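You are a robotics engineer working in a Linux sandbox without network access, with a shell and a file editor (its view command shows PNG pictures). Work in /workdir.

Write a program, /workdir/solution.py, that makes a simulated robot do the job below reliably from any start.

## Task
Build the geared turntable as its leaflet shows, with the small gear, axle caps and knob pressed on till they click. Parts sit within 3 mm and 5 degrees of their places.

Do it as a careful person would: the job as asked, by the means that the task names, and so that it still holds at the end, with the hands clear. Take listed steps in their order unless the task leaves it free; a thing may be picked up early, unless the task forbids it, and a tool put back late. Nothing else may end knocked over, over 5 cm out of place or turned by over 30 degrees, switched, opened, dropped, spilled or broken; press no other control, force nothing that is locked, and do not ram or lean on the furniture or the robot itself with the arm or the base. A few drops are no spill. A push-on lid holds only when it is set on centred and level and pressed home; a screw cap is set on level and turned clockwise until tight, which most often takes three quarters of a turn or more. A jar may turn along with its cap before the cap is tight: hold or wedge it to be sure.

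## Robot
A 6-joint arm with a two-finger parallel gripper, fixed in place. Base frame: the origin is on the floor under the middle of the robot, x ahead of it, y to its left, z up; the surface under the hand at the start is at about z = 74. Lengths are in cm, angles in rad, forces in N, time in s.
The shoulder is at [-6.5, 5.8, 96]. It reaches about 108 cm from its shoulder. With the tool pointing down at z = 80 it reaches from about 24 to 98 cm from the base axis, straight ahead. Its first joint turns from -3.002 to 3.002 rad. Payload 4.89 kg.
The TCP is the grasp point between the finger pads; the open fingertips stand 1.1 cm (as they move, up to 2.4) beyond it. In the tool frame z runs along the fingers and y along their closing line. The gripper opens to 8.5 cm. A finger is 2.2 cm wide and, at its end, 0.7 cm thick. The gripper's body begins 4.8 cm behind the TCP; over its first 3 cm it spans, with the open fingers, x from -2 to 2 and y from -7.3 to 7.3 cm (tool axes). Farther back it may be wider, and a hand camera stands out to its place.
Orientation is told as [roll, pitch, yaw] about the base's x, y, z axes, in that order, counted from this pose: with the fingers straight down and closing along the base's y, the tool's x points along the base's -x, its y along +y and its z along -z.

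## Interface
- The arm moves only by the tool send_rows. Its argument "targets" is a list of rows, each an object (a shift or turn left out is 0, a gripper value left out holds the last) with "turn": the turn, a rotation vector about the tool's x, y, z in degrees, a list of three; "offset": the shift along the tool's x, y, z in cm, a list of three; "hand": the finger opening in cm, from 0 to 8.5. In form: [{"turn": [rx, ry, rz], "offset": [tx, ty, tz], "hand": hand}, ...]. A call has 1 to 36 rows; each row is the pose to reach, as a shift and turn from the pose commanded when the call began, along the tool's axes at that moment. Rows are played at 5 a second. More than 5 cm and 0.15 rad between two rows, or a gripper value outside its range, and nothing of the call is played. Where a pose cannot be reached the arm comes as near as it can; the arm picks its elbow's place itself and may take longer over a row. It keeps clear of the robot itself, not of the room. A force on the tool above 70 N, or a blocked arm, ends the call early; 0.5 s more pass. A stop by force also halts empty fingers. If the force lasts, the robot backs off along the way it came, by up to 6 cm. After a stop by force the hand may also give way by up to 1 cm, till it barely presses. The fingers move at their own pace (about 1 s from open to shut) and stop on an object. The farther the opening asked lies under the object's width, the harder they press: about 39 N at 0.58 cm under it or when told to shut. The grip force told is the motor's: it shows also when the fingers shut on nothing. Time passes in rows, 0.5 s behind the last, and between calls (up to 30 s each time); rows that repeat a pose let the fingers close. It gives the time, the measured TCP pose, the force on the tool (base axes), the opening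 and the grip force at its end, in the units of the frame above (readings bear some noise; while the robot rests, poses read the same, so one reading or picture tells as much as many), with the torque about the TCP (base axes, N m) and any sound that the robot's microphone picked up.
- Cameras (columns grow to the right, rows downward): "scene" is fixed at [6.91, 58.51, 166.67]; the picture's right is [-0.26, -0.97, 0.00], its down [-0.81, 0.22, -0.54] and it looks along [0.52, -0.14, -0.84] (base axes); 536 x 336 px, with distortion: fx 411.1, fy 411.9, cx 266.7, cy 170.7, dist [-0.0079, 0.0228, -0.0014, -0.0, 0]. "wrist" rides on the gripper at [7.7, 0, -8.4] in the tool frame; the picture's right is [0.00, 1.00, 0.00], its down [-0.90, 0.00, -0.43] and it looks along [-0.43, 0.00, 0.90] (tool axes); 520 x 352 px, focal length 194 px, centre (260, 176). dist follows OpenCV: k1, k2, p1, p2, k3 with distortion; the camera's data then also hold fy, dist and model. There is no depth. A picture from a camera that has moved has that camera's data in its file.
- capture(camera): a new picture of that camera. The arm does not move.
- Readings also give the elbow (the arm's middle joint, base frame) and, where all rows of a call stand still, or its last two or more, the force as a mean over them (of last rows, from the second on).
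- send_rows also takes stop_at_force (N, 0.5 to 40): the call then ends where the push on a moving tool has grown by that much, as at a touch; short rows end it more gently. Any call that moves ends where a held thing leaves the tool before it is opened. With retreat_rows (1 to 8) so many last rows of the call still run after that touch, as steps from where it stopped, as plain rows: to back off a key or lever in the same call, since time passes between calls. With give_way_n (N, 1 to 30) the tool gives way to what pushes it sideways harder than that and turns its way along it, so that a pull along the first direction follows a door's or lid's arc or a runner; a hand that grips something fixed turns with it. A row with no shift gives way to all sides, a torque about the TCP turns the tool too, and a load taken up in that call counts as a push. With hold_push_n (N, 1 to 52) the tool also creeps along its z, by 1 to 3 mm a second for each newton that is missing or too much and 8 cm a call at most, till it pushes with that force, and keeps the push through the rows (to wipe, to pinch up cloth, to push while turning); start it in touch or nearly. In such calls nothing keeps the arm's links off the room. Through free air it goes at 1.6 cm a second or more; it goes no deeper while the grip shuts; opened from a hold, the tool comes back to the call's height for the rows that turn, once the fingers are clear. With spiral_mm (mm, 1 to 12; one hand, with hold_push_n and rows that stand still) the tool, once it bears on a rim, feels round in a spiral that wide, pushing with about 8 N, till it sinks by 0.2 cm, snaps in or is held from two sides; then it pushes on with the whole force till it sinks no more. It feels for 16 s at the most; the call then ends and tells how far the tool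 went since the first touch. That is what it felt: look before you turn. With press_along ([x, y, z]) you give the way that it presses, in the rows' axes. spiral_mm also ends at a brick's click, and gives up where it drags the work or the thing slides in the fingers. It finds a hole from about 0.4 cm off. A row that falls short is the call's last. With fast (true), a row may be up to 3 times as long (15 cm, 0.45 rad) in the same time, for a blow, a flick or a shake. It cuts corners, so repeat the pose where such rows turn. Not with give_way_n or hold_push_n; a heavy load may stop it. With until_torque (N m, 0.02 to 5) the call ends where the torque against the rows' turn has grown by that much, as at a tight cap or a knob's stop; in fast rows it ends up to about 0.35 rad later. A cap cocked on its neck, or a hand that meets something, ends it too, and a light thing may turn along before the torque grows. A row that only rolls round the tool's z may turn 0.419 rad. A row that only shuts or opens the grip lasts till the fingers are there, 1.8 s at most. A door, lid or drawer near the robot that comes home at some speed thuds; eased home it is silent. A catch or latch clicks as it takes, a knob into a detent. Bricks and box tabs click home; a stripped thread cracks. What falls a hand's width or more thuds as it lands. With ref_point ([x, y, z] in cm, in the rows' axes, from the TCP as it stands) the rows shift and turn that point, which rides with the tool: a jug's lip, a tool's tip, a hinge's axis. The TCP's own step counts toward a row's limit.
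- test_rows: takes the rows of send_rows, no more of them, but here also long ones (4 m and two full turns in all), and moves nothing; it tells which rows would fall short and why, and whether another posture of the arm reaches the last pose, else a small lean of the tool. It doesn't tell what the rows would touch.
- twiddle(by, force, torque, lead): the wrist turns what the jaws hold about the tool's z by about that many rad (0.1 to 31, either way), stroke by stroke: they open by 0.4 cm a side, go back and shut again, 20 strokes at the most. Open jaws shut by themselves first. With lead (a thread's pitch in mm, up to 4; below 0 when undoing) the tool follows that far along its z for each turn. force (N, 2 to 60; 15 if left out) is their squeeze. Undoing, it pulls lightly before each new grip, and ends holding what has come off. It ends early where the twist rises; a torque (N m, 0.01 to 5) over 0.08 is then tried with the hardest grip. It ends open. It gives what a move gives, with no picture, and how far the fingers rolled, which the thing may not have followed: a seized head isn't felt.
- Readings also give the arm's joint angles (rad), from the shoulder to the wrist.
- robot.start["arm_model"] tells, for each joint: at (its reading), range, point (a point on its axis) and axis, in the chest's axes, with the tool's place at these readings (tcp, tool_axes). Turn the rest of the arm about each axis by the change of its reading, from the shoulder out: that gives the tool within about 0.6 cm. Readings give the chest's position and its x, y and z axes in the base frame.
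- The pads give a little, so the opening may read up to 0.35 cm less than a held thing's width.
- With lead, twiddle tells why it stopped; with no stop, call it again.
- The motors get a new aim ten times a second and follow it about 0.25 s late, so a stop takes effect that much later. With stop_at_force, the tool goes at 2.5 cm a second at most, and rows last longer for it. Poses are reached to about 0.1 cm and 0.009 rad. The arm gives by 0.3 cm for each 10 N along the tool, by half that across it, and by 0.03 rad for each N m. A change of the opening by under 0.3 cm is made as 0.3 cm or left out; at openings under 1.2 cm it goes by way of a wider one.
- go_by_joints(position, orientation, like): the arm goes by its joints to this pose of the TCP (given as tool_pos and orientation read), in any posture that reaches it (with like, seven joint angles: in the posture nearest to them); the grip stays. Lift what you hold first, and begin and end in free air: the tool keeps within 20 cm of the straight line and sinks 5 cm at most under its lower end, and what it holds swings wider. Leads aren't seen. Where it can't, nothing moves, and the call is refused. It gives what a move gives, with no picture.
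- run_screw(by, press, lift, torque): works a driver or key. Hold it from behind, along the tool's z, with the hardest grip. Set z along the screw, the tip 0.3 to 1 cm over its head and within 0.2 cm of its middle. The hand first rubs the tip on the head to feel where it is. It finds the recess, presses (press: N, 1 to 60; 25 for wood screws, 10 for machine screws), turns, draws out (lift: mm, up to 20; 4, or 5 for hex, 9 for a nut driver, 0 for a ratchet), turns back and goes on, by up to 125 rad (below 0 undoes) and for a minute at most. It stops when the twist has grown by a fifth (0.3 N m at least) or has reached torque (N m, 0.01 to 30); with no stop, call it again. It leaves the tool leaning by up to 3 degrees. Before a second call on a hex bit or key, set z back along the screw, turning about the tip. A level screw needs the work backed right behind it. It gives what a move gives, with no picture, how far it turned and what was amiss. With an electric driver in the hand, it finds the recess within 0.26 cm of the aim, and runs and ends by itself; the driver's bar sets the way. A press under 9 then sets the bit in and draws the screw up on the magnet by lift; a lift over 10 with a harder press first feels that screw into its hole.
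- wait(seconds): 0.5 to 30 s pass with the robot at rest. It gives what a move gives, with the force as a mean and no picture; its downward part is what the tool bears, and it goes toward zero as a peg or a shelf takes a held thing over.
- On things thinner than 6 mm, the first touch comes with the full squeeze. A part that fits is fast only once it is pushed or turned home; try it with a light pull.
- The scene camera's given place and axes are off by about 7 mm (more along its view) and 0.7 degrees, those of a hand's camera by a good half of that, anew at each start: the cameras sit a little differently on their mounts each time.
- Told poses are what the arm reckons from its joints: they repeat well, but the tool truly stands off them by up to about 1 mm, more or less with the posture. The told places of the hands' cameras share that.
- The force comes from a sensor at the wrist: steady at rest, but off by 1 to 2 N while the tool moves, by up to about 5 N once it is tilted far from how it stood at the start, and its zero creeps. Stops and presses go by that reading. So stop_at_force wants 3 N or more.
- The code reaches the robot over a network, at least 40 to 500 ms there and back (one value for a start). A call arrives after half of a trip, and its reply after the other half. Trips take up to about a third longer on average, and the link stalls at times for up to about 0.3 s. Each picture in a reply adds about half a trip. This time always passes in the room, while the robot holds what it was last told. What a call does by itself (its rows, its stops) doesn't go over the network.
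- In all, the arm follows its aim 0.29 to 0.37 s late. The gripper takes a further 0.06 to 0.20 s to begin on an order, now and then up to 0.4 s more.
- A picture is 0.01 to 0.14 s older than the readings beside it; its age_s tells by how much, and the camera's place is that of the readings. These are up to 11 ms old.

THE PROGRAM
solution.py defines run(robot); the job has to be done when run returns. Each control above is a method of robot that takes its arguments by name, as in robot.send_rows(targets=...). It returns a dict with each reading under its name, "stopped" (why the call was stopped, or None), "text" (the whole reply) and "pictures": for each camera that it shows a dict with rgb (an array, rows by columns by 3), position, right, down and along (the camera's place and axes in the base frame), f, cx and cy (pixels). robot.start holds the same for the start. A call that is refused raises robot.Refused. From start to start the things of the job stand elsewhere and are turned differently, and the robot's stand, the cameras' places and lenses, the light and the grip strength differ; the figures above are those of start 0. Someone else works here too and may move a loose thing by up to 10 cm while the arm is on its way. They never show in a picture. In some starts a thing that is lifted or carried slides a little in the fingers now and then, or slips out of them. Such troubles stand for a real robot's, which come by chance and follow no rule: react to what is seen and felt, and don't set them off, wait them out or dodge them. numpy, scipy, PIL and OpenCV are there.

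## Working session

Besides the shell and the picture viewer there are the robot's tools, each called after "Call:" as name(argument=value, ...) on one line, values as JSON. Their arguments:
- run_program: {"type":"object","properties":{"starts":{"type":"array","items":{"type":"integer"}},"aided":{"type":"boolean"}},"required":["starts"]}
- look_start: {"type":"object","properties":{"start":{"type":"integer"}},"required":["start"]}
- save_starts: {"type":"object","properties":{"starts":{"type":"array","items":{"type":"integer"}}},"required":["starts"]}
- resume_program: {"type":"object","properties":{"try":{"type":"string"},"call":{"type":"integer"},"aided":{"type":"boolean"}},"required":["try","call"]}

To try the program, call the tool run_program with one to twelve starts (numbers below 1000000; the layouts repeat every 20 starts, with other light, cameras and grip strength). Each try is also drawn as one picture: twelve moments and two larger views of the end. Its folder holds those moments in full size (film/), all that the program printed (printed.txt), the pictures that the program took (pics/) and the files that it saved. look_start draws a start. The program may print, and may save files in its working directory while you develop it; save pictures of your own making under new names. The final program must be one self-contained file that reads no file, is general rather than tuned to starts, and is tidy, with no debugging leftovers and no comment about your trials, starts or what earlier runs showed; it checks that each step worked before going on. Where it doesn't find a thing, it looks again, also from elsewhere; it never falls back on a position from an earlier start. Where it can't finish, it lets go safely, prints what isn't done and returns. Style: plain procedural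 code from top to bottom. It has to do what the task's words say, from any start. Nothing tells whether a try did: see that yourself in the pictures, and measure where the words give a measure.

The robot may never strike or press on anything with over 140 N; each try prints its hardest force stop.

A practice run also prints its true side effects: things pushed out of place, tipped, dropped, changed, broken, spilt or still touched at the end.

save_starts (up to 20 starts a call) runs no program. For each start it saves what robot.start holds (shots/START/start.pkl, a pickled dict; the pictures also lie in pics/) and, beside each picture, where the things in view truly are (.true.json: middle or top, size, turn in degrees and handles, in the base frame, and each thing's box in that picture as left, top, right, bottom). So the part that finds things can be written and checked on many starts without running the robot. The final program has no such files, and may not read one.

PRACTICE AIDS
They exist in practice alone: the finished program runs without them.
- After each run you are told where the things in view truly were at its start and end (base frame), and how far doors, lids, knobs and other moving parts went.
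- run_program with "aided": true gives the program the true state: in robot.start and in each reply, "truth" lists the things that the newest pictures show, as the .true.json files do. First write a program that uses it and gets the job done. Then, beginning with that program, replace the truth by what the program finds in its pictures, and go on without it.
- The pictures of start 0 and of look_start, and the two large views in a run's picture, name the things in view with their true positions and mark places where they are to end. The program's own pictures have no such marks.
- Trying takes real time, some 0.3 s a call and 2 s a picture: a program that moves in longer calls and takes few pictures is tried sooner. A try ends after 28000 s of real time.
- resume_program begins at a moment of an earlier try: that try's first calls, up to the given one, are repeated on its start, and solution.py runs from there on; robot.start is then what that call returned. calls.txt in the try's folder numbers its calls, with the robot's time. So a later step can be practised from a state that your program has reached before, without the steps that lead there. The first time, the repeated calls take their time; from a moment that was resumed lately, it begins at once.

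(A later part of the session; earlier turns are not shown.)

```bash
cd /workdir && sed -n 324,572p src/3_steps.py
```

```text
                wrist = pos - 25.0 * tool_axes(yaw, lean)[:, 2]
                outside = max(0, off_ground(wrist)) * (lean < -0.5)
                room_left = clearance(pos, yaw, lean, arm.opening + 1.0, others)
                cost += 2.0 - room_left + 20 * max(0, 0.5 - room_left) + 0.3 * outside
                best = min(best, (cost, xy, yaw), key=lambda plan: plan[0])
    if best[1] is None:
        raise Setback('there is no room to set it down')
    dbg(' place cost', best[0])  #DBG
    return best[1:]


def put_down(lean):
    """Set the held part down on the table with the tool at this lean."""
    xy, yaw = free_place(lean)
    kind, sag = arm.held.kind, arm.held.sag
    dbg('PUT DOWN', kind, xy, yaw, lean)  #DBG
    rise()
    carry_to([*xy, CRUISE + sag], yaw, max(lean, 0.0))
    if lean < 0:
        carry_to([*xy, CRUISE + sag], yaw, lean)
    carry_to([*xy, TABLE + sag + 2.0], yaw, lean, stride=1.0, stop_at_force=6)
    if not arm.reply['stopped']:
        shift_by([0, 0, -sag - 2.5], stride=0.2, stop_at_force=4)
    if not sag:
        pose = np.array([*xy, TABLE, held_pose()[3]])
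        room.loose.append(SimpleNamespace(kind=kind, pose=pose, quality=1.0))
    else:
        arm.lost_at = np.array([*xy, TABLE])
    let_go()


def carry_to(point, yaw, lean=0.0, **options):
    """Bring the held part to a point."""
    move(np.array(point) - tool_axes(yaw, lean) @ arm.held.offset, yaw, lean, **options)


# ---------------------------------------------------------------------------------------------
# Standing up a part that has fallen.
# ---------------------------------------------------------------------------------------------
LEAN_RANGE = (-1.15, 0.5)


def stray_blobs(view, kind):
    """Patches of a part's colour that nothing known accounts for, and the view without the known things."""
    by_colour = BODIES[kind][0] != 'not wood'
    known = [(thing.kind, thing.pose) for thing in room.loose
             if thing.quality > (GOOD_FIT if thing.kind == kind else FAIR_FIT)] + mounted_parts()
    bodies = [body_points(*part, 0.15) for part in known
              if part[0] == kind or not by_colour or (part[0], kind) == ('rocket', 'cap')]
    view = without(view, bodies + ([] if by_colour else [base_points(room.base, 0.3)]))
    blobs = find_blobs(view, kind)
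    return [blob for blob in blobs if off_ground(blob.place) < 25 and apart(blob.place, SWIVEL) < 99], view


def search_deck(view, kind):
    """The pose of a dark part that stands flat on the dark deck, found by its edges; or None."""
    view = without(view, [body_points(*part, 0.1) for part in mounted_parts()])
    guesses = [on_base((x, y)) for x in np.arange(-6.5, 14, 2.9) for y in np.arange(-6.5, 7, 2.6)]
    fits = [fit_shape(view, kind, guess, reach=1.6) for guess in guesses]
    pins = [on_base(spot) for spot in (*AXLES, MIDDLE, KNOB_SHAFT, BAY)]
    fits = [(pose, quality) for pose, quality in fits if min(apart(pose, pin) for pin in pins) > 1.2
            and all(apart(pose, place) > SIZE[other][0] + 0.8 for other, place in mounted_parts())
            and in_sight(view, body_points(kind, pose)).mean() > 0.6]
    pose, quality = max(fits, key=lambda fit: fit[1], default=(None, 0.0))
    dbg('DECK SEARCH', kind, pose, quality)  #DBG
    return pose if quality > 0.5 else None


def inspect(kind, place):
    """Look at a stray from three sides; gives its middle, its axes and the views, or None if it is none."""
    sightings = []
    for turn in (0.0, -1.5, 1.5):
        blobs, view = stray_blobs(look_over(place, 12.2 + 0.8 * max(SIZE[kind]), 6.0, turn, -2.5), kind)
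        blobs = [blob for blob in blobs if apart(blob.place, place) < 5 + SIZE[kind][0]]
        if blobs:
            sightings.append((view, min(blobs, key=lambda blob: apart(blob.place, place))))
            place = sightings[0][1].place
        elif not sightings:
            return None
    if len(sightings) < 2:
        return None
    middle, axes, error = fit_stray(kind, sightings)
    dbg('STRAY', kind, middle, axes[:, 2], error, len(sightings))  #DBG
    log_truth(kind, middle)  #DBG
    lowest = middle[2] + (hull_points(kind) @ axes[2]).min()
    allowed = 0.5 * len(sightings) + (0.2 if BODIES[kind][0] == 'not wood' else 0.5)
    others = obstacles()
    support = others[gaps_to(middle, others) < max(SIZE[kind]), 3].max(initial=TABLE)
    if error > allowed or not TABLE - 0.7 < lowest < support + 1.5:
        return None
    if np.hypot(*axes[:2, 2]) * SIZE[kind][0] < 0.45 and abs(axes[2, 2]) > 0.8:
        way = np.sign(axes[2, 2])
        axes = Rotation.from_euler('z', np.arctan2(axes[1, 0], axes[0, 0])).as_matrix() * [1, way, way]
    return middle, axes, [view for view, _ in sightings]


def plan_righting(kind, middle, axes):
    """How to grip a stray across its axis, and the lean at which to set it down.

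    One that is upside down is first laid on its side.
    """
    width, top, others = GRIPS[kind][0], axes[:, 2], obstacles()
    floor = max(TABLE, middle[2] + (hull_points(kind) @ axes[2]).min())
    plans = []
    for yaw in azimuth(middle) - 0.2 + np.arange(-2.9, 2.91, 0.05):
        across = np.append(heading(yaw + np.pi / 2), 0.0) @ axes
        askew = np.sort(np.abs(across[:2]))[0] + abs(across[2]) if kind == 'battery' else abs(across[2])
        tilt = (np.arctan2(-top[:2] @ heading(yaw), top[2]) + 0.6) % (2 * np.pi) - 0.6
        turn = tilt if tilt < 2.4 else tilt - (1.5 if kind in ('sun', 'planet') else np.pi / 2)
        for lean in (0.0, 0.25, LEAN_RANGE[1]):
            tips = np.array([*middle[:2], max(middle[2] - 0.6, floor + 0.15 + 1.1 * np.sin(lean))])
            tips[:2] += RING_WALL * heading(yaw + np.pi / 2) * (kind == 'ring')
            if lean:
                shallow = tips[2] + 0.6 - (2 * middle[2] - floor)
                tips[:2] += np.clip(shallow / np.tan(lean), 0.0, 0.5) * heading(yaw)
            pos = tips - tip_length(width) * tool_axes(yaw, lean)[:, 2]
            if askew < 0.4 and within_reach(pos + [0, 0, 10], yaw, lean):
                release = np.clip(lean - turn, *LEAN_RANGE)
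                gap = clearance(pos, yaw, lean, width + SPARE, others)
                cost = (4 * askew + 2 * abs(lean - turn - release) + 5 * max(0, 0.6 - gap)
                        + 0.3 * lean + 0.05 * abs(yaw - azimuth(middle)))
                plans.append((cost, pos, yaw, lean, release))
    plan = best_plan(plans)
    if not plan:
        raise Setback('it has fallen out of reach')
    return plan


def right(kind, middle, axes):
    """Grip a stray, turn it toward upright and set it on the table; gives where its top then points.

    One that is hemmed in is only drawn toward the open.
    """
    width, half_height = GRIPS[kind][0], (hull_points(kind) @ axes[2]).max()
    pos, yaw, lean, release = plan_righting(kind, middle, axes)
    gap = clearance(pos, yaw, lean, width + SPARE, obstacles())
    dbg('RIGHT', kind, pos, yaw, lean, release, gap)  #DBG
    arm.lost_at = middle
    if gap > -0.1:
        travel([*pos[:2], max(CRUISE + 2.5, pos[2] + half_height + 3.5)], yaw, hand=width + SPARE)
        move(arm.pos, yaw, lean)
        move(pos + (half_height + 2.0) * UP, yaw, lean, stride=1.0, stop_at_force=6)
        if not arm.reply['stopped']:
            shift_by(pos - arm.pos, stride=0.3, stop_at_force=4)
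    if gap <= -0.1 or arm.pos[2] > pos[2] + half_height:
        drag_out(kind, middle, half_height)
        return axes[:, 2]
    if arm.reply['stopped']:
        shift_by(0.2 * UP)
    set_hand(0)
    dbg(' gripped stray', arm.pos - pos, arm.opening)  #DBG
    gripped = 0.5 * width < arm.opening < width + (1.0 if kind == 'ring' else 0.5)
    offset, top = arm.rot.T @ (middle - arm.pos), arm.rot.T @ axes[:, 2]
    if gripped:
        shift_by(0.8 * UP, stride=0.2, stop_at_force=8)
    if not gripped or arm.reply['stopped']:
        let_go()
        raise Setback('it cannot be lifted' if gripped else 'the grip missed')
    arm.held = SimpleNamespace(kind=kind, width=arm.opening, sag=np.hypot(SIZE[kind][0], SIZE[kind][1] / 2),
                               turn=0.0, offset=offset)
    put_down(release)
    top = arm.rot @ top
    move(arm.pos, arm.yaw, 0.0)
    return top


def stand_up(kind, place):
    """Turn a stray until it stands upright on the table; gives it, or None if there is none.

    Where its two ends look alike, one is taken for the top until its face shows otherwise.
    """
    top = UP
    for _ in range(8):
        found = inspect(kind, place)
        if found is None:
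            return None
        middle, axes, views = found
        room.loose = [other for other in room.loose if apart(other.pose, middle) > 1 + max(SIZE[kind]) / 2]
        flat = abs(axes[2, 2]) > 0.8 and middle[2] < TABLE + SIZE[kind][1] / 2 + 0.7
        pose, quality = fit_shape(views[0], kind, [*middle[:2], TABLE, 0.0])
        if kind in ('sun', 'rocket'):
            top = axes[:, 2]
        elif kind == 'battery':
            top = 0.1 * top + axes[:, 2] * battery_top(views, middle, axes[:, 2])
        elif flat or kind in ('ring', 'platter'):
            top = -UP if upturned(views[0], kind, pose) else UP
        if axes[:, 2] @ top < 0:
            axes = axes * [1, -1, -1]
        dbg(' flat', flat, pose, quality, axes[:, 2])  #DBG
        if flat and axes[2, 2] > 0 and quality > FAINT_FIT:
            return SimpleNamespace(kind=kind, pose=pose, quality=quality, inspected=True)
        top = right(kind, middle, axes)
        place = arm.lost_at
    arm.lost_at = None
    raise Setback('it will not stand upright')


def retrieve(kind, views, near, within):
    """Stand up a stray that some views show, trying the nearest patches first; None if there is none."""
    places = [blob.place for view in views for blob in stray_blobs(view, kind)[0]]
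    places = [place for place in places if apart(place, near) < within]
    for _ in range(5):
        if not places:
            break
        place = min(places, key=lambda place: apart(place, near))
        places = [other for other in places if apart(other, place) > 3.0]
        thing = stand_up(kind, place)
        if thing:
            return thing
    return None


def find_lost(kind, near):
    """Look for a part that got away, around where that happened and on the base.

    Gives None if it isn't there, or if it stands upright and so has joined the listed parts.
    """
    views, known = [look_over(near, 22.0, 0.0)], list(room.loose)
    scan(views[0])
    from_base = apart(near, on_base(DECK_MIDDLE))
    arrived = any(thing.kind == kind and thing.quality > CLEAR_FITS[kind] and not among(thing, known)
                  for thing in room.loose)
    for turn in (0.0, 1.7) if from_base < (18 if arrived else 30) else ():
        views.append(look_over(on_base(DECK_MIDDLE), 17.0 + 0.5 * SIZE[kind][1], 0.0, turn))
        sight_base(views[-1])
        pose = search_deck(views[-1], kind) if kind in ('knob', 'bearing') else None
        if pose is not None:
            right(kind, pose[:3] + UP * SIZE[kind][1] / 2, np.eye(3))
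            if arm.lost_at[2] > DECK:
                raise Setback('it was hemmed in')
            return stand_up(kind, arm.lost_at)
    if arrived:
        return retrieve(kind, views[1:], on_base(DECK_MIDDLE), 14)
    return retrieve(kind, views, near, 25)


def locate(kind):
    """An upright part of a kind: the one that got away, a listed one, or any that a search finds."""
    thing = None if arm.lost_at is None else find_lost(kind, arm.lost_at)
    arm.lost_at = None
    thing = thing or seek(kind)
    for radius in (50, 68, 42):
        if not thing:
            views = survey(radius)
            thing = seek(kind) or retrieve(kind, views, room.base, 70)
        if not thing and radius == 50:
            thing = find_lost(kind, on_base(DECK_MIDDLE)) or seek(kind)
    arm.lost_at = None
    if not thing:
```

```bash
cd /workdir && cat src/0_head.py src/2_motion.py
```

```text
"""Build the geared turntable in the order of its leaflet.

Knob and battery, small gear, three bearings, three planet gears, three axle caps, ring gear,
platter, rocket. Lengths are in cm, angles in rad, forces in N.
"""
from types import SimpleNamespace

import cv2
import numpy as np
from scipy.spatial.transform import Rotation

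# ---------------------------------------------------------------------------------------------
# The kit. Places on the base count from the middle of its printed circle, x toward the battery.
# ---------------------------------------------------------------------------------------------
UP = np.array([0.0, 0.0, 1.0])
TABLE = 74.0
DECK = TABLE + 3.6
BASE_CORNERS = np.array([[-8.0, -8.0], [15.0, -8.0], [15.0, 8.0], [-8.0, 8.0]])
MIDDLE = np.array([0.0, 0.0])
DECK_MIDDLE = BASE_CORNERS.mean(0)
BAY = np.array([11.8, 3.4])
KNOB_SHAFT = np.array([11.8, -4.6])
AXLE_ANGLES = np.radians([0, 120, 240])
AXLES = 3.75 * np.stack([np.cos(AXLE_ANGLES), np.sin(AXLE_ANGLES)], 1)
SUN_TEETH, PLANET_TEETH, RING_TEETH = 12, 18, 48

# Outer radius and height of each kind of part.
SIZE = {'knob': (1.2, 1.8), 'battery': (2.1, 4.0), 'sun': (1.7, 2.1), 'bearing': (1.1, 0.7),
        'planet': (2.45, 1.1), 'cap': (0.8, 1.0), 'ring': (7.2, 3.0), 'platter': (7.5, 2.6),
        'rocket': (1.5, 8.5)}

# ---------------------------------------------------------------------------------------------
# The hand.
# ---------------------------------------------------------------------------------------------
OPEN = 8.5
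CAMERA = np.array([7.7, 0.0, -8.4])
CAMERA_AXES = np.array([[0, -0.903, -0.43], [1, 0, 0], [0, -0.43, 0.903]])
TOOL_DOWN = np.diag([-1.0, 1.0, -1.0])


def tip_length(opening):
    """How far the fingertips stand beyond the TCP."""
    return float(np.interp(opening, [0, 2, 3, 4, 5, 6, 7, 8.5],
                           [2.43, 2.43, 2.38, 2.28, 2.11, 1.92, 1.65, 1.1]))


def wrap(angle, period=2 * np.pi):
    """The angle nearest to zero that differs from this one by whole periods."""
    return (angle + period / 2) % period - period / 2


def heading(angle):
    """The level unit vector at an angle."""
    return np.array([np.cos(angle), np.sin(angle)])


def apart(a, b):
    """The level distance between two places."""
    return float(np.linalg.norm(a[:2] - b[:2]))


def turned(points, yaw):
    """Points (2-D or 3-D) turned about the vertical."""
    out = np.array(points, float)
    c, s = np.cos(yaw), np.sin(yaw)
    out[..., :2] = out[..., :2] @ np.array([[c, s], [-s, c]])
    return out




# ---------------------------------------------------------------------------------------------
# Moving the arm. The tool's orientation is a yaw about the vertical and an outward lean.
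# ---------------------------------------------------------------------------------------------
SWIVEL = np.array([6.0, 0.0])
CRUISE = TABLE + 9.7
# Parts that would roll far if they fell from a fast hand are carried slowly.
ROLLERS = ('knob', 'sun', 'bearing', 'cap')
# held: the part in the fingers; lost_at: where a part got away; ground: places where the kit has lain.
arm = SimpleNamespace(robot=None, reply=None, pos=None, rot=None, yaw=0.0, lean=0.0, opening=OPEN,
                      correction=np.zeros(6), held=None, clicked=False, lost_at=None, ground=[])


class Setback(Exception):
    """A step did not work out."""


def note(reply):
    """Take over the readings of a reply."""
    arm.reply = reply
    arm.pos = np.array(reply['tool_pos'], float)
    arm.rot = Rotation.from_euler('xyz', reply['orientation']).as_matrix() @ TOOL_DOWN
    by_joints = reply['joint angles'][0] - reply['joint angles'][-1]
    arm.yaw = by_joints + wrap(reply['orientation'][2] - by_joints)
    arm.lean = -reply['orientation'][1]
    arm.opening = reply['grip_width']
    heard = str(reply.get('heard'))
    arm.clicked = (arm.clicked or 'snap' in heard) and 'pop' not in heard
    log_reply(reply)  #DBG


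def tool_axes(yaw, lean=0.0):
    """The tool's axes as the columns of a matrix."""
    return Rotation.from_euler('yz', [-lean, yaw]).as_matrix() @ TOOL_DOWN


def azimuth(xy):
    """The direction of a place from the arm's first joint."""
    return float(np.arctan2(xy[1] - SWIVEL[1], xy[0] - SWIVEL[0]))


def within_reach(pos, yaw, lean):
    """Whether the elbow stays well bent at this pose."""
    wrist = pos - 24.2 * tool_axes(yaw, lean)[:, 2]
    out = np.sqrt(max(np.sum((wrist[:2] - SWIVEL) ** 2) - 13.3 ** 2, 0.0)) - 10.0 * np.cos(lean)
    return 15.0 < out and np.hypot(out, wrist[2] - 96.0) < 79.3


def off_ground(xy, *more):
    """How far a place lies outside the part of the table over which the kit is spread."""
    hull = cv2.convexHull(np.array([*arm.ground, *more], np.float32))
    return -cv2.pointPolygonTest(hull, (float(xy[0]), float(xy[1])), True)


def row(shift=(0, 0, 0), rot=None):
    """A row for a shift in base axes and for new tool axes."""
    turn = Rotation.from_matrix(arm.rot.T @ (arm.rot if rot is None else rot))
    return {'offset': (arm.rot.T @ shift).tolist(), 'turn': np.degrees(turn.as_rotvec()).tolist()}


def path(pos, yaw, lean, shares):
    """Rows at some shares of the straight way to a pose."""
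    shift, turn, tilt = pos - arm.pos, yaw - arm.yaw, lean - arm.lean
    return [row(s * shift, tool_axes(arm.yaw + s * turn, arm.lean + s * tilt)) for s in shares]


def best_plan(plans):
    """The cheapest plan (cost, TCP, yaw, lean, ...) that keeps the arm off the robot's body, or None."""
    while plans:
        _, pos, yaw, lean, *more = min(plans, key=lambda plan: plan[0])
        rows = path(pos, yaw, lean, (0.25, 0.5, 0.75, 1.0))
        if apart(pos, SWIVEL) > 45 or not arm.robot.test_rows(targets=rows).get('would fall short'):
            return pos, yaw, lean, *more
        dbg(' UNREACHABLE', pos, yaw, lean)  #DBG
        plans = [plan for plan in plans if plan[3] != lean or abs(plan[2] - yaw) > 0.2]
    return None


def send(rows, **options):
    """Play rows, and notice if the held part slips."""
    note(arm.robot.send_rows(targets=rows, **options))
    if arm.held and (arm.opening < arm.held.width - 0.4 or cut_short()):
        note(arm.robot.wait(seconds=1.0))
        arm.held.width, arm.held.sag = arm.opening, arm.held.sag + 1.0
        if arm.opening < 0.4:
            arm.held, arm.lost_at = None, arm.pos
        raise Setback('it slipped in the fingers' if arm.held else 'it slipped out of the fingers')


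def cut_short():
    """Whether the last call ended because something left the fingers."""
    return 'left the tool' in str(arm.reply['stopped'])


def move(pos, yaw=None, lean=None, hand=None, stride=3.0, **options):
    """Go straight to a pose, easing in and out; the last row lets the arm settle."""
    yaw = arm.yaw if yaw is None else yaw
    lean = arm.lean if lean is None else lean
    if arm.held and arm.held.kind in ROLLERS:
        stride = min(stride, 1.2)
    if abs(yaw - arm.yaw) > 2.6:
        move((arm.pos + pos) / 2, (arm.yaw + yaw) / 2, (arm.lean + lean) / 2, hand, stride, **options)
    count = max(np.linalg.norm(pos - arm.pos) / stride, np.hypot(yaw - arm.yaw, lean - arm.lean) / 0.09)
    count = int(np.clip(np.ceil(count), 1, 35))
    steps = np.minimum(np.arange(1, count + 2) / count, 1.0)
    rows = path(pos, yaw, lean, steps ** 2 * (3 - 2 * steps))
    if hand is not None:
        rows[0]['hand'] = float(hand)
    send(rows, **options)
    if cut_short():
        move(pos, yaw, lean, hand, stride, **options)


def shift_by(shift, stride=3.0, **options):
    """Shift the tool without turning it."""
    count = int(np.clip(np.ceil(np.linalg.norm(shift) / stride), 1, 36))
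    send([row(np.array(shift, float) * (i + 1) / count) for i in range(count)], **options)


def set_hand(opening):
    send([{'hand': float(np.clip(opening, 0, OPEN))}])


def lowest_drop():
    """How far the fingertips, or what they hold, hang below the TCP."""
    return max(2.5, arm.held.sag - (arm.rot @ arm.held.offset)[2] if arm.held else 0.0)


def rise():
    """Go straight up until everything on the table is cleared."""
    if arm.pos[2] < CRUISE + lowest_drop() - 0.3:
        move([*arm.pos[:2], CRUISE + lowest_drop()], stride=2.0)


def travel(pos, yaw, lean=0.0, hand=None):
    """Go to a pose at cruising height or above; away from the kit there may be walls, so go by touch."""
    rise()
    if off_ground(pos, SWIVEL) < 5.0:
        move(pos, yaw, lean, hand)
        return
    before = arm.pos, arm.yaw, arm.lean
    dbg('BY TOUCH', pos, off_ground(pos, SWIVEL))  #DBG
    move(pos, yaw, lean, hand, stop_at_force=10)
    if arm.reply['stopped']:
        move(*before)
        raise Setback('something is in the way')


def look():
    """A wrist view, with the hand and what it holds masked out."""
    reply = arm.robot.capture(camera='wrist')
    DBG.truth = reply.get('truth', [])  #DBG
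    picture = reply['pictures']['wrist']
    picture['position'] = arm.pos + arm.rot @ CAMERA
    log_picture(picture)  #DBG
    return make_view(picture, arm.correction, arm.opening)


def hand_points(opening):
    """Points on the outside of the hand and wrist, in the tool frame."""
    gap, tip = opening / 2, tip_length(opening)
    across = np.linspace(-1, 1, 5)
    outer = [(1.1, gap, tip), (1.1, gap + 0.75, tip), (1.1, gap + 1.2, tip - 1.0),
             (1.1, gap + 1.6, tip - 1.9), (1.4, gap + 1.9, tip - 3.4), (1.9, gap + 3.0, tip - 4.3),
             (2.0, 7.3, -5.5), (2.2, 3.5, -4.8), (2.2, 0.0, -4.8)]
    points = [(half * x, side * y, z) for half, y, z in outer for x in across for side in (-1, 1)]
    points += [(x, 2.4 * y, z) for x, z in ((4.0, -7.5), (6.0, -7.3), (9.8, -7.0)) for y in across]
    wrist = [(3.8, -9.0), (4.5, -14.0), (6.0, -19.0), (6.0, -28.0)]
    points += [(radius * x, radius * y, z) for radius, z in wrist for x, y in DIRECTIONS.T[::4]]
    return np.array(points)


def gaps_to(point, cylinders):
    """The level distances from a point to upright cylinders (x, y, radius, top)."""
    return np.linalg.norm(cylinders[:, :2] - point[:2], axis=1) - cylinders[:, 2]


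def clearance(pos, yaw, lean, opening, cylinders):
    """The hand's least distance from upright cylinders, 2 cm at most."""
    points = pos + hand_points(opening) @ tool_axes(yaw, lean).T
    span = np.linalg.norm(points[:, :2] - pos[:2], axis=1).max() + 2.0
    near = cylinders[(cylinders[:, 3] > points[:, 2].min()) & (gaps_to(pos, cylinders) < span)]
    aside = np.linalg.norm(points[:, None, :2] - near[:, :2], axis=2) - near[:, 2]
    return float(np.maximum(aside, points[:, 2:] - near[:, 3]).min(initial=2.0))
```

```bash
cd /workdir && cat src/1_vision.py
```

```text
# ---------------------------------------------------------------------------------------------
# Cameras.
# ---------------------------------------------------------------------------------------------
def make_view(picture, correction=np.zeros(6), opening=None):
    """A picture as a pinhole view; a wrist picture comes with the opening of the fingers."""
    u, _, v = np.linalg.svd(np.stack([picture['right'], picture['down'], picture['along']], 1))
    focal = np.array([picture['f'], picture.get('fy', picture['f'])])
    centre = np.array([picture['cx'], picture['cy']]) - 0.5
    rgb = np.asarray(picture['rgb'], np.float32)
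    if picture.get('dist') is not None:
        lens = np.array([[focal[0], 0, centre[0]], [0, focal[1], centre[1]], [0, 0, 1]])
        rgb = cv2.undistort(rgb, lens, np.array(picture['dist'], float))
    view = SimpleNamespace(rgb=rgb, focal=focal, centre=centre, told_axes=u @ v,
                           told_origin=np.array(picture['position'], float),
                           free=np.ones(rgb.shape[:2], np.uint8))
    place_camera(view, correction)
    if opening is not None:
        mask_hand(view, correction, opening)
    return view


def place_camera(view, correction):
    """Correct the told camera pose by a shift and a turn in the camera's own axes."""
    view.origin = view.told_origin + view.told_axes @ correction[:3]
    view.axes = view.told_axes @ Rotation.from_rotvec(correction[3:6]).as_matrix()


def mask_hand(view, correction, opening):
    """Mark the pixels that the gripper covers."""
    in_tool = SimpleNamespace(focal=view.focal, centre=view.centre, told_origin=CAMERA, told_axes=CAMERA_AXES)
    place_camera(in_tool, correction)
    gap, tip = opening / 2, tip_length(opening)
    sections = [[(1.15, gap, gap + 0.9, tip + 0.1), (1.15, gap, gap + 1.6, tip - 1.9),
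                 (1.15, gap, gap + 1.6, tip - 4.0)],
                [(1.9, gap + 0.3, gap + 3.2, tip - 4.0), (2.0, 0.6, 7.3, -7.5)],
                [(2.2, 0.0, 4.0, -5.4), (3.8, 0.0, 4.0, -8.0)]]
    for side in (-1, 1):
        for solid in sections:
            corners = [(x, side * y, z) for half, near, far, z in solid
                       for x in (-half, half) for y in (near, far)]
            paint(view.free, project(in_tool, np.array(corners)), 0)


def paint(image, pixels, value):
    """Fill the convex hull of some pixels."""
    hull = cv2.convexHull(np.round(np.clip(pixels, -5000, 5000)).astype(np.int32))
    cv2.fillConvexPoly(image, hull, value)


def project(view, points):
    """The pixels at which a view shows some points."""
    local = (points - view.origin) @ view.axes
    return local[..., :2] / np.maximum(local[..., 2:], 0.5) * view.focal + view.centre


def sample(image, pixels, how=cv2.INTER_LINEAR):
    """Values of an image at an array of pixels; zero outside it."""
    flat = pixels.reshape(-1, pixels.shape[-2], 2).astype(np.float32)
    values = cv2.remap(image, flat, None, how)
    return values.reshape(pixels.shape[:-1] + image.shape[2:])


def in_sight(view, points):
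    """Which points lie in the unmasked part of a view."""
    inner = cv2.erode(view.free, np.ones((3, 3), np.uint8), borderValue=0)
    return sample(inner, project(view, np.atleast_2d(points)), cv2.INTER_NEAREST) > 0


# ---------------------------------------------------------------------------------------------
# Shapes: edge points with their outward normals. The tone of an edge tells whether its inner
# side is the lighter or the darker one, or that any change of colour will do.
# ---------------------------------------------------------------------------------------------
LIGHT, DARK, ANY = 1, -1, 0
FAINT_FIT, FAIR_FIT, GOOD_FIT, CLOSE_FIT = 0.3, 0.46, 0.55, 0.8


def outline(points, normals, z, tone, side):
    """Edge points; side 1 keeps those that face the camera, -1 those that face away."""
    return np.column_stack([points, np.full(len(points), z), normals,
                            np.tile([tone, side], (len(points), 1))])


def circle(radius, z, count=36, tone=ANY, side=0):
    normals = heading(np.arange(count) * 2 * np.pi / count).T
    return outline(radius * normals, normals, z, tone, side)


def polygon(corners, z, spacing, side=0):
    pieces = []
    for a, b in zip(corners, np.roll(corners, -1, 0)):
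        length = np.linalg.norm(b - a)
        steps = np.arange(spacing, length - spacing / 2, spacing)[:, None] / length
        normal = np.array([b[1] - a[1], a[0] - b[0]]) / length
        pieces.append(outline(a + steps * (b - a), np.tile(normal, (len(steps), 1)), z, ANY, side))
    return np.vstack(pieces)


def square(width):
    return np.array([[-1, -1], [1, -1], [1, 1], [-1, 1]]) * width / 2


def toothed(teeth, root, tip, z, side=0):
    """The edge of a spur gear that has a tooth on its x axis."""
    gap = heading(np.pi / teeth)
    points, normals = [(tip - 0.02, 0), root * gap], [(1, 0), gap]
    for depth, half, slope in ((0.12, 0.125, 0.45), (0.24, 0.17, 0.25), (0.36, 0.19, 0.05)):
        for sign in (-1, 1):
            points.append((tip - depth, sign * half))
            normals.append((np.sin(slope), sign * np.cos(slope)))
    angles = np.arange(teeth) * 2 * np.pi / teeth
    return np.vstack([outline(turned(points, a), turned(normals, a), z, ANY, side) for a in angles])


def shape(outlines, period=None, solids=()):
    """period: the turn after which it looks the same.

    solids: (teeth, root radius, tip radius, top) of the bodies that may hide its edges.
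    """
    return SimpleNamespace(edges=np.vstack(outlines), period=period, solids=solids)


BASE_RIM = [polygon(BASE_CORNERS * 0.997, 0, 0.5, side=-1),
            polygon(BASE_CORNERS, TABLE - DECK, 1.0, side=1)]
SHAPES = {
    'base': shape(BASE_RIM + [circle(7.43, 0, 90, LIGHT), circle(7.22, 0, 90, DARK)], 2 * np.pi),
    'covered base': shape(BASE_RIM, 2 * np.pi),
    'knob': shape([circle(1.16, 1.8, 36, DARK, -1), circle(1.0, 1.82, 36, LIGHT),
                   circle(1.16, 0.0, 36, DARK, 1)]),
    'battery': shape([polygon(square(2.98), 4.0, 0.3, side=-1), polygon(square(2.4), 4.0, 0.2),
                      polygon(square(2.96), 0.05, 0.3, side=1)], np.pi / 2),
    'sun': shape([toothed(SUN_TEETH, 1.17, 1.7, 1.2), toothed(SUN_TEETH, 1.17, 1.7, 0.0, side=1),
                  circle(0.9, 2.1, 48)], 2 * np.pi / SUN_TEETH,
                 [(SUN_TEETH, 1.17, 1.7, 1.2), (1, 0.95, 0.95, 2.1)]),
    'bearing': shape([circle(0.88, 0.7, 36, DARK), circle(0.59, 0.7, 28, LIGHT), circle(0.4, 0.7, 16)]),
    'planet': shape([toothed(PLANET_TEETH, 1.93, 2.45, 1.1), toothed(PLANET_TEETH, 1.93, 2.45, 0.0, side=1),
                     circle(0.47, 1.1, 24)], 2 * np.pi / PLANET_TEETH,
                    [(PLANET_TEETH, 1.93, 2.45, 1.1)]),
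    'cap': shape([circle(0.77, 0.99, 48, side=-1), circle(0.77, 0.0, 48, side=1)]),
    'ring': shape([circle(7.17, 2.92, 120, side=-1), circle(7.19, 0.0, 120, side=1),
                   circle(6.45, 3.0, 120)]),
    'platter': shape([circle(7.06, 1.15, 120, DARK), circle(2.6, 1.15, 48, LIGHT)],
                     solids=[(1, 2.3, 2.3, 2.6)]),
    'rocket': shape([circle(1.47, 0.0, 48, side=1), circle(1.08, 6.15, 48, side=1)]),
}
# Seen from near by, an upright part fits its shape at least so well.
CLEAR_FITS = {'knob': 0.6, 'battery': 0.55, 'sun': 0.61, 'bearing': 0.55, 'planet': 0.55, 'cap': 0.74,
              'ring': 0.5, 'platter': 0.7, 'rocket': 0.65}
# What only one face of a part has: its outline, whether that face is the top, its least contrast.
MARKS = {'knob': (shape([circle(1.0, 1.8, 36, LIGHT)]), True, 0.05),
         'planet': (shape([circle(1.1, 1.1)]), False, 0.5),
         'cap': (shape([circle(0.4, 1.0, 24, DARK)]), False, 0.85)}


def posed_edges(view, model, pose):
    """The edges of a shape at pose (x, y, z, yaw) that the view shows, with normals in pixels."""
    local = model.edges[:, :3]
    points = turned(local, pose[3]) + pose[:3]
    to_camera = turned(view.origin - points, -pose[3])
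    facing = np.sum(model.edges[:, 3:5] * to_camera[:, :2], 1)
    keep = (model.edges[:, 6] * facing >= 0) & in_sight(view, points)
    for teeth, root, tip, top in model.solids:
        depth = (top - local[:, 2]) / to_camera[:, 2]
        for share in (0.25, 0.5, 0.75, 1.0):
            x, y = (local[:, :2] + (share * depth)[:, None] * to_camera[:, :2]).T
            aside = tip * np.abs(wrap(np.arctan2(y, x), 2 * np.pi / teeth))
            keep &= (depth < 1e-3) | (np.hypot(x, y) > np.interp(aside, [0.08, 0.25], [tip, root]) - 0.03)
    tangents = turned(model.edges[:, [4, 3, 2]] * [-1, 1, 0], pose[3])
    along = project(view, points + 0.01 * tangents) - project(view, points)
    along /= np.linalg.norm(along, axis=1, keepdims=True) + 1e-9
    return SimpleNamespace(local=local[keep], points=points[keep], tone=model.edges[keep, 5],
                           along=along[keep], across=along[keep, ::-1] * [-1, 1])


def contrast(view, pixels, step, tone, how=cv2.INTER_LINEAR):
    """How much the colour changes over a step to both sides of some pixels."""
    change = sample(view.rgb, pixels - step, how) - sample(view.rgb, pixels + step, how)
    return np.where(tone == ANY, np.sqrt(np.mean(change ** 2, -1)), tone * change.mean(-1))


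def trace_edges(view, model, pose):
    """Find each edge of a posed shape in the picture, within two pixels."""
    edges = posed_edges(view, model, pose)
    edges.found, edges.clear = project(view, edges.points), np.zeros(len(edges.points), bool)
    edges.glare = np.zeros(len(edges.points))
    if len(edges.points):
        steps = np.arange(-2, 2.01, 0.125)
        pixels = edges.found + steps[:, None, None] * edges.across
        profile = contrast(view, pixels, 0.7 * edges.across, edges.tone, cv2.INTER_CUBIC)
        peak = profile.argmax(0)
        edges.found = edges.found + steps[peak, None] * edges.across
        edges.clear = (peak > 0) & (peak < len(steps) - 1) & (profile.max(0) > 4)
        inner, outer = (sample(view.rgb, edges.found + way * edges.across) for way in (-1, 1))
        edges.glare = np.tanh((inner - outer).mean(1) / 20)
    return edges


def misfit(view, edges, pose, bloom):
    """Pixels between the posed edges and where they were found; light spreads by bloom pixels."""
    pixels = project(view, turned(edges.local, pose[3]) + pose[:3])
    return np.sum((pixels - edges.found) * edges.across, 1) + bloom * edges.glare


def solve(residuals, spreads):
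    """Robust least squares for small corrections, each expected to lie within its spread."""
    x, spreads = np.zeros(len(spreads)), np.array(spreads, float)
    for scale in (10.0, 1.5, 0.7, 0.4, 0.3, 0.3):
        gaps = residuals(x * spreads)
        slopes = np.stack([residuals((x + d) * spreads) - gaps for d in 1e-4 * np.eye(len(x))], 1) / 1e-4
        weighted = slopes.T / (1 + (gaps / scale) ** 2)
        x -= np.linalg.solve(weighted @ slopes + 0.3 * np.eye(len(x)), weighted @ gaps + 0.3 * x)
    return x * spreads


def fit_shape(view, name, guess, reach=0.5, swing=np.pi, free_z=False):
    """Fit a shape near the pose guess; gives the pose and the share of its edges that agree."""
    model, guess = SHAPES[name], np.array(guess, float)
    pixel = np.linalg.norm(guess[:3] - view.origin) / view.focal[0]
    step = max(0.8 * pixel, reach / 20)
    ticks = step * np.arange(-np.ceil(reach / step), np.ceil(reach / step) + 1)
    shifts = np.array([(x, y, 0) for x in ticks for y in ticks])
    turns = [0.0]
    if model.period:
        span = min(swing, model.period / 2)
        radius = np.linalg.norm(model.edges[:, :2], axis=1).max()
        turns = np.linspace(-span, span, 2 * int(span * radius / step / 1.5) + 1)
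    best, pose = -np.inf, guess
    for turn in turns:
        edges = posed_edges(view, model, guess + [0, 0, 0, turn])
        if len(edges.points) < 0.15 * len(model.edges):
            continue
        pixels = project(view, edges.points + shifts[:, None])
        half = max(0.8, 0.6 * step / pixel)
        across = contrast(view, pixels, half * edges.across, edges.tone)
        along = contrast(view, pixels, half * edges.along, ANY)
        scores = ((across - along) / (np.abs(across) + along + 15)).mean(1)
        if scores.max() > best:
            best, pose = scores.max(), guess + np.append(shifts[scores.argmax()], turn)
    spreads = [1.0, 1.0, 1.0 * free_z, 0.5 * (model.period is not None), 0.3]
    for _ in range(3):
        edges = trace_edges(view, model, pose)
        if edges.clear.sum() < 0.1 * len(model.edges):
            return pose, 0.0
        x = solve(lambda x: misfit(view, edges, pose + x[:4], x[4])[edges.clear], spreads)
        pose = pose + x[:4]
    return pose, float(np.mean(edges.clear & (np.abs(misfit(view, edges, pose, x[4])) < 0.55)))


def battery_top(views, middle, axis):
    """Above zero if the battery's black end lies along an axis, below zero if it lies against it."""
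    vote = 0.0
    for view in views:
        green = cv2.blur(colour_maps(view)['green'], (3, 3))
        for way in (1, -1):
            end = middle + way * axis * SIZE['battery'][1] / 2
            facing = way * axis @ (view.origin - end) / np.linalg.norm(view.origin - end)
            if facing > 0.15 and in_sight(view, end)[0]:
                vote += way * facing * (1 - 2 * sample(green, project(view, end[None]))[0])
    return vote


def upturned(view, kind, pose):
    """Whether a part that stands flat shows its underside."""
    if kind == 'battery':
        return battery_top([view], pose[:3] + UP * SIZE[kind][1] / 2, UP) < 0
    if kind not in MARKS:
        return False
    mark, on_top, least = MARKS[kind]
    edges = trace_edges(view, mark, pose)
    if not len(edges.points):
        return False
    inner, outer = (np.log(sample(view.rgb, edges.found + way * edges.across).clip(0) + 10)
                    for way in (-1.5, 1.5))
    change = np.where(edges.tone == ANY, np.abs(inner - outer).max(1), edges.tone * (inner - outer).mean(1))
    return (np.median(change) > least) != on_top


def plainly_upright(view, kind, pose, quality):
    return quality > CLEAR_FITS[kind] and not upturned(view, kind, pose)


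def ring_phase(view, pose):
    """The direction of one of the ring's teeth."""
    angles = np.arange(RING_TEETH * 12) * 2 * np.pi / (RING_TEETH * 12)
    radii = np.array([5.95, 6.05, 6.15])
    flat = pose[:2] + radii[:, None, None] * heading(angles).T
    points = np.dstack([flat, np.full(flat.shape[:2], pose[2] + 1.15)])
    blue = (sample(view.rgb, project(view, points), cv2.INTER_CUBIC) @ [-0.5, 0.0, 0.7]).mean(0)
    waves = ((blue - np.convolve(np.tile(blue, 3), np.ones(12) / 12, 'same')[len(blue):-len(blue)])
             * np.exp(1j * RING_TEETH * angles)).reshape(RING_TEETH, 12).sum(1)
    shown = in_sight(view, points[1]).reshape(RING_TEETH, 12).all(1)
    shown &= np.roll(shown, 1) & np.roll(shown, -1)
    total = np.sum((waves / (np.abs(waves) + 10))[shown])
    return float(np.angle(total) / RING_TEETH)


def fit_camera(sightings):
    """The wrist camera's mounting error and the base's pose, from (view, edges, pose) of the base.

    Also gives the misfit in pixels of the view that agrees least.
    """
    start = np.array([*sightings[-1][2][:2], DECK, sightings[-1][2][3]])

    def gaps(x):
        for view, edges, _ in sightings:
            place_camera(view, x[:6])
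            yield misfit(view, edges, start + x[6:10], x[10])[edges.clear]

    x = solve(lambda x: np.concatenate(list(gaps(x))), [0.2] * 3 + [0.004] * 3 + [5, 5, 0, 1, 0.3])
    return x[:6], start + x[6:10], max(np.median(np.abs(g)) for g in gaps(x))


# ---------------------------------------------------------------------------------------------
# Finding things anywhere in a picture, by their colours against the wood.
# ---------------------------------------------------------------------------------------------
CELL = 0.25
# For kinds that look alike: (colour, inner radius, outer radius, height, share that has the colour).
PATTERNS = {
    ('ring',): [('blue', 6.4, 7.2, 2.4, 0.6), ('not blue', 0, 4.5, 1.0, 0.85), ('wood', 8.5, 10, 1.5, 0.4)],
    ('platter',): [('dark', 4.0, 6.7, 1.1, 0.7), ('pale', 1.6, 2.3, 2.2, 0.6), ('wood', 8, 9.5, 0.8, 0.5)],
    ('rocket',): [('red', 0, 0.7, 7.1, 0.8), ('plain', 0, 0.8, 4.6, 0.7), ('dark', 0, 1.4, 0.4, 0.35),
                  ('wood', 2.6, 3.6, 0.5, 0.45)],
    ('battery',): [('green', 0, 1.9, 2.6, 0.4), ('not wood', 0, 1.5, 2.2, 0.9),
                   ('wood', 3.4, 4.4, 2.0, 0.45)],
    ('planet',): [('red', 0.7, 2.0, 0.9, 0.85), ('wood', 3.0, 4.0, 0.6, 0.55)],
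    ('sun',): [('yellow', 0, 1.5, 1.0, 0.6), ('wood', 2.4, 3.4, 1.0, 0.55)],
    ('cap',): [('red', 0, 0.7, 0.5, 0.8), ('wood', 1.5, 2.3, 0.5, 0.75)],
    ('knob', 'bearing'): [('grey', 0, 1.0, 0.7, 0.7), ('wood', 2.0, 2.8, 0.7, 0.7)],
}


def colour_maps(view):
    """Sort the pixels by their colour relative to the wood around them."""
    logs = np.log(view.rgb.clip(0, 255) + 6)
    tone = np.dstack([logs[..., 0] - logs[..., 1], logs[..., 1] - logs[..., 2], logs[..., 1]])
    a, b, light = tone.transpose(2, 0, 1)
    wood = (a > 0.0) & (a < 0.32) & (b > 0.13) & (b < 0.6) & (light > 4.3) & (view.free > 0)
    usual = np.median(tone[wood], 0) if wood.sum() > 500 else np.array([0.11, 0.22, 5.1])
    local = usual
    for _ in range(3):
        a, b, light = (tone - local).transpose(2, 0, 1)
        wood = (np.abs(a) < 0.09) & (b > -0.09) & (b < 0.2) & (light > -0.75) & (view.free > 0)
        weight = cv2.blur(wood.astype(np.float32), (41, 41))[..., None]
        local = (cv2.blur(tone * wood[..., None], (41, 41)) + 0.02 * usual) / (weight + 0.02)
    a, b, light = (tone - usual).transpose(2, 0, 1)
    maps = {'red': a > 0.24, 'yellow': (b > 0.3) & (np.abs(a) < 0.24) & (light > -1.2),
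            'green': (a < -0.3) & (b > -0.1), 'blue': (b < -0.48) & (a < -0.1)}
    plain = ~(maps['red'] | maps['yellow'] | maps['green'] | maps['blue'])
    maps.update({'crimson': (a > 0.45) & (b < 0.08), 'orange': maps['red'] & (b > -0.1)})
    maps.update({'wood': wood, 'not wood': ~wood, 'not blue': ~maps['blue'], 'plain': plain,
                 'grey': plain & ~wood, 'dark': (light < -0.45) & ~wood & ~maps['blue'],
                 'pale': plain & (light > -0.5)})
    return {name: (mask & (view.free > 0)).astype(np.float32) for name, mask in maps.items()}


def table_grid(view, cell):
    """Points of the table plane within the arm's range, around where the camera looks."""
    height = view.origin[2] - TABLE
    middle = view.origin[:2] + view.axes[:2, 2] * height / max(-view.axes[2, 2], 0.3)
    low = np.maximum(middle - 1.8 * height, [-40, -112])
    high = np.minimum(middle + 1.8 * height, [112, 112])
    x, y = np.meshgrid(np.arange(low[0], high[0], cell), np.arange(low[1], high[1], cell))
    return np.dstack([x, y, np.full(x.shape, TABLE)])


def body_points(kind, pose, margin=0.0):
    """Points on a cylinder around a part; the platter's hub is left out."""
    radius, height = SIZE[kind][0], 1.2 if kind == 'platter' else SIZE[kind][1]
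    rim = pose[:2] + (radius + margin) * heading(np.linspace(0, 2 * np.pi, 24)).T
    return np.vstack([np.column_stack([rim, np.full(24, pose[2] + z)]) for z in (0, height)])


def base_points(base, margin=0.0):
    """The corners of a box around the base."""
    corners = BASE_CORNERS + margin * np.sign(BASE_CORNERS)
    corners = turned(corners, base[3]) + base[:2]
    return np.vstack([np.column_stack([corners, np.full(4, z)]) for z in (TABLE, DECK)])


def find_base(view, name='base', free_z=False):
    """Search the whole picture for the base; gives its pose and the quality of the fit."""
    cell = 0.5
    grid = table_grid(view, cell) + [0, 0, 2.5]
    pixels = project(view, grid)
    maps = colour_maps(view)
    solid = sample(maps['not wood'] - maps['wood'], pixels)
    ticks = np.arange(-17, 17.1, cell)
    around = np.dstack(np.meshgrid(ticks, ticks))
    angles = np.arange(0, np.pi, np.pi / 24)
    scores = []
    for angle in angles:
        outside = (np.abs(turned(around, -angle)) - [11.5, 8]).max(2)
        inner, border = outside < 0, (outside > 1) & (outside < 3)
        scores.append(cv2.filter2D(solid, -1, inner / inner.sum() - border / border.sum()))
    score, which = np.max(scores, 0), np.argmax(scores, 0)
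    best = (None, 0.0)
    for _ in range(3):
        peak = np.unravel_index(score.argmax(), score.shape)
        if score[peak] < 0.8 or best[1] > CLOSE_FIT:
            break
        for yaw in angles[which[peak]] + np.array([0, np.pi]):
            pose = np.array([*(grid[peak][:2] - 3.5 * heading(yaw)), DECK, yaw])
            pose, _ = fit_shape(view, name, pose, reach=2.5, swing=0.15)
            best = max(best, fit_shape(view, name, pose, swing=0.02, free_z=free_z), key=lambda fit: fit[1])
        score[np.linalg.norm(grid - grid[peak], axis=2) < 6] = 0
    return best


def pattern_score(view, grid, maps, unexplained, pattern):
    """How well the table around each grid point shows a pattern; zero where it doesn't."""
    least, total = np.inf, 0.0
    for colour, inner, outer, z, share in pattern:
        ticks = CELL * np.arange(-int(outer / CELL), int(outer / CELL) + 1)
        radius = np.hypot(*np.meshgrid(ticks, ticks))
        kernel = ((radius >= inner) & (radius <= outer)).astype(np.float32)
        kernel /= kernel.sum()
        pixels = project(view, grid + [0, 0, z])
        shown = cv2.filter2D(sample(unexplained, pixels), -1, kernel)
        has = cv2.filter2D(sample(maps[colour] * unexplained, pixels), -1, kernel)
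        has /= np.maximum(shown, 0.6 if colour == 'wood' or outer > 3 else 0.85)
        least, total = np.minimum(least, has / share), total + has
    return np.where(least > 0.85, total, 0)


def find_parts(view):
    """The loose parts that a view shows on the table; a dark one counts little unless it stands alone."""
    maps = colour_maps(view)
    unexplained = cv2.erode(view.free, np.ones((5, 5), np.uint8)).astype(np.float32)
    grid = table_grid(view, CELL)
    to_camera = view.origin - grid
    usable = np.linalg.norm(to_camera[..., :2], axis=2) < 1.5 * to_camera[..., 2]
    found, dark_blobs = [], find_blobs(view, 'knob')
    for kinds, pattern in PATTERNS.items():
        score = pattern_score(view, grid, maps, unexplained, pattern) * usable
        for _ in range(10):
            peak = np.unravel_index(score.argmax(), score.shape)
            if score[peak] <= 0:
                break
            near = np.linalg.norm(grid - grid[peak], axis=2) < 1.5 * SIZE[kinds[0]][0]
            guess = [*grid[near & (score > 0.97 * score[peak])].mean(0), 0.0]
            score[near] = 0
            fits = {kind: fit_shape(view, kind, guess, reach=1.2) for kind in kinds}
            kind = max(fits, key=lambda k: fits[k][1])
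            pose, quality = fits[kind]
            if len(kinds) > 1 and all(apart(blob.place, pose) > 1.5 for blob in dark_blobs):
                quality = min(quality, FAINT_FIT + 0.1 * quality)
            if quality > (GOOD_FIT if kind in ('cap', 'rocket', 'platter') else FAINT_FIT):
                found.append(SimpleNamespace(kind=kind, pose=pose, quality=quality))
                paint(unexplained, project(view, body_points(kind, pose, 0.2)), 0)
    return found


# ---------------------------------------------------------------------------------------------
# Strays: parts that have fallen and may lie anyhow.
# ---------------------------------------------------------------------------------------------
# The colour that tells a part, and the convex profile of what has it, as (radius, height) pairs.
BODIES = {'knob': ('not wood', [(1.18, 0), (1.18, 1.8)]),
          'battery': ('green', [(2.12, 0), (2.12, 4.0)]),
          'sun': ('yellow', [(1.62, 0), (1.62, 1.2), (0.9, 2.1)]),
          'bearing': ('not wood', [(1.1, 0), (1.1, 0.7)]),
          'planet': ('orange', [(2.38, 0), (2.38, 1.1)]),
          'cap': ('crimson', [(0.78, 0), (0.78, 1.0)]),
          'ring': ('blue', [(7.2, 0), (7.2, 3.0)]),
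          'platter': ('pale', [(2.6, 1.15), (2.2, 2.6)]),
          'rocket': ('red', [(1.15, 0.9), (1.1, 6.2), (0.9, 7.0), (0.55, 7.8), (0.1, 8.5)])}
DIRECTIONS = heading(np.arange(32) * np.pi / 16)


def hull_points(kind):
    """The corners of a part's convex hull, about its middle."""
    count = 4 if kind == 'battery' else 32
    rim = heading((np.arange(count) + 0.5) * 2 * np.pi / count).T
    return np.vstack([np.column_stack([radius * rim, np.full(count, z - SIZE[kind][1] / 2)])
                      for radius, z in BODIES[kind][1]])


def find_blobs(view, kind):
    """Patches of a part's colour that have about its size; the rocket's are its nose and fins."""
    maps, colour = colour_maps(view), BODIES[kind][0]
    height = view.origin[2] - TABLE
    speck, bridge = {'cap': (3, 1), 'rocket': (2, int(7.0 * view.focal[0] / height))}.get(kind, (1, 3))
    mask = maps[colour].astype(np.uint8)
    mask &= cv2.morphologyEx(mask, cv2.MORPH_OPEN, np.ones((speck, speck)))
    _, labels, boxes, _ = cv2.connectedComponentsWithStats(cv2.dilate(mask, np.ones((bridge, bridge))))
    size, blobs = 2 * np.linalg.norm(hull_points(kind), axis=1).max(), []
    for label in 1 + np.nonzero(boxes[1:, cv2.CC_STAT_AREA] > 40)[0]:
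        patch = mask * (labels == label)
        if colour == 'not wood' and maps['plain'][patch > 0].mean() < 0.6:
            continue
        pixels = cv2.convexHull(cv2.findNonZero(patch))[:, 0].astype(np.float32)
        middle, radius = cv2.minEnclosingCircle(pixels)
        ray = view.axes @ np.append((middle - view.centre) / view.focal, 1.0)
        depth = (1.5 - height) / min(ray[2], -1e-3)
        if 0.4 < 2 * radius * depth / view.focal[0] / size < 1.8 and depth < 1.8 * height:
            blobs.append(SimpleNamespace(pixels=pixels, place=view.origin + depth * ray))
    return blobs


def resting_tilts(kind):
    """The tilts at which a part lies still on a level top."""
    flanks = np.diff(BODIES[kind][1], axis=0)
    return [0.0, *np.arctan2(flanks[:, 1], flanks[:, 0]), np.pi]


def fit_stray(kind, sightings):
    """Fit a part's hull to its outlines in several views, given as (view, blob).

    Gives its middle, its axes and the misfit in pixels. A pose in which it rests on the table or
    the deck is preferred, unless another fits much better.
    """
    hull, outlines = hull_points(kind), []
    for view, blob in sightings:
        reach = blob.pixels @ DIRECTIONS
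        beyond = blob.pixels[reach.argmax(0)] + 2 * DIRECTIONS.T
        outlines.append((view, reach.max(0), sample(view.free, beyond[None], cv2.INTER_NEAREST)[0] > 0))

    def gaps(middle, rotation, bloom):
        points = middle + rotation.apply(hull)
        return np.concatenate([((project(view, points) @ DIRECTIONS).max(0) + bloom - reach)[shown]
                               for view, reach, shown in outlines])

    starts = [(tilt, 0.3) for tilt in np.radians([10, 50, 90, 130, 170])]
    starts += [(tilt, 0.0) for tilt in resting_tilts(kind) if kind not in ('platter', 'rocket')]
    fits = []
    for tilt, play in starts:
        for yaw in np.arange(6) * np.pi / 3:
            middle = np.mean([blob.place for _, blob in sightings], 0)
            rotation = Rotation.from_euler('yz', [tilt, yaw])
            for _ in range(2):
                x = solve(lambda x: gaps(middle + x[:3], Rotation.from_rotvec(x[3:6]) * rotation, x[6]),
                          [2.0, 2.0, 2.0, play, play, 0.3, 0.3])
                middle, rotation = middle + x[:3], Rotation.from_rotvec(x[3:6]) * rotation
            error = np.minimum(np.abs(gaps(middle, rotation, x[6])), 3).mean()
            foot = middle[2] + rotation.apply(hull)[:, 2].min()
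            afloat = min(foot - TABLE, foot - DECK, key=abs)
            if not play and abs(afloat) < 0.5:
                fits.append((error + 0.3 * abs(afloat), middle - afloat * UP, rotation.as_matrix(), error))
            else:
                fits.append(((1.6 if play else 1.2) * error + 0.25, middle, rotation.as_matrix(), error))
    log_fits(fits)  #DBG
    return min(fits, key=lambda fit: fit[0])[1:]
```

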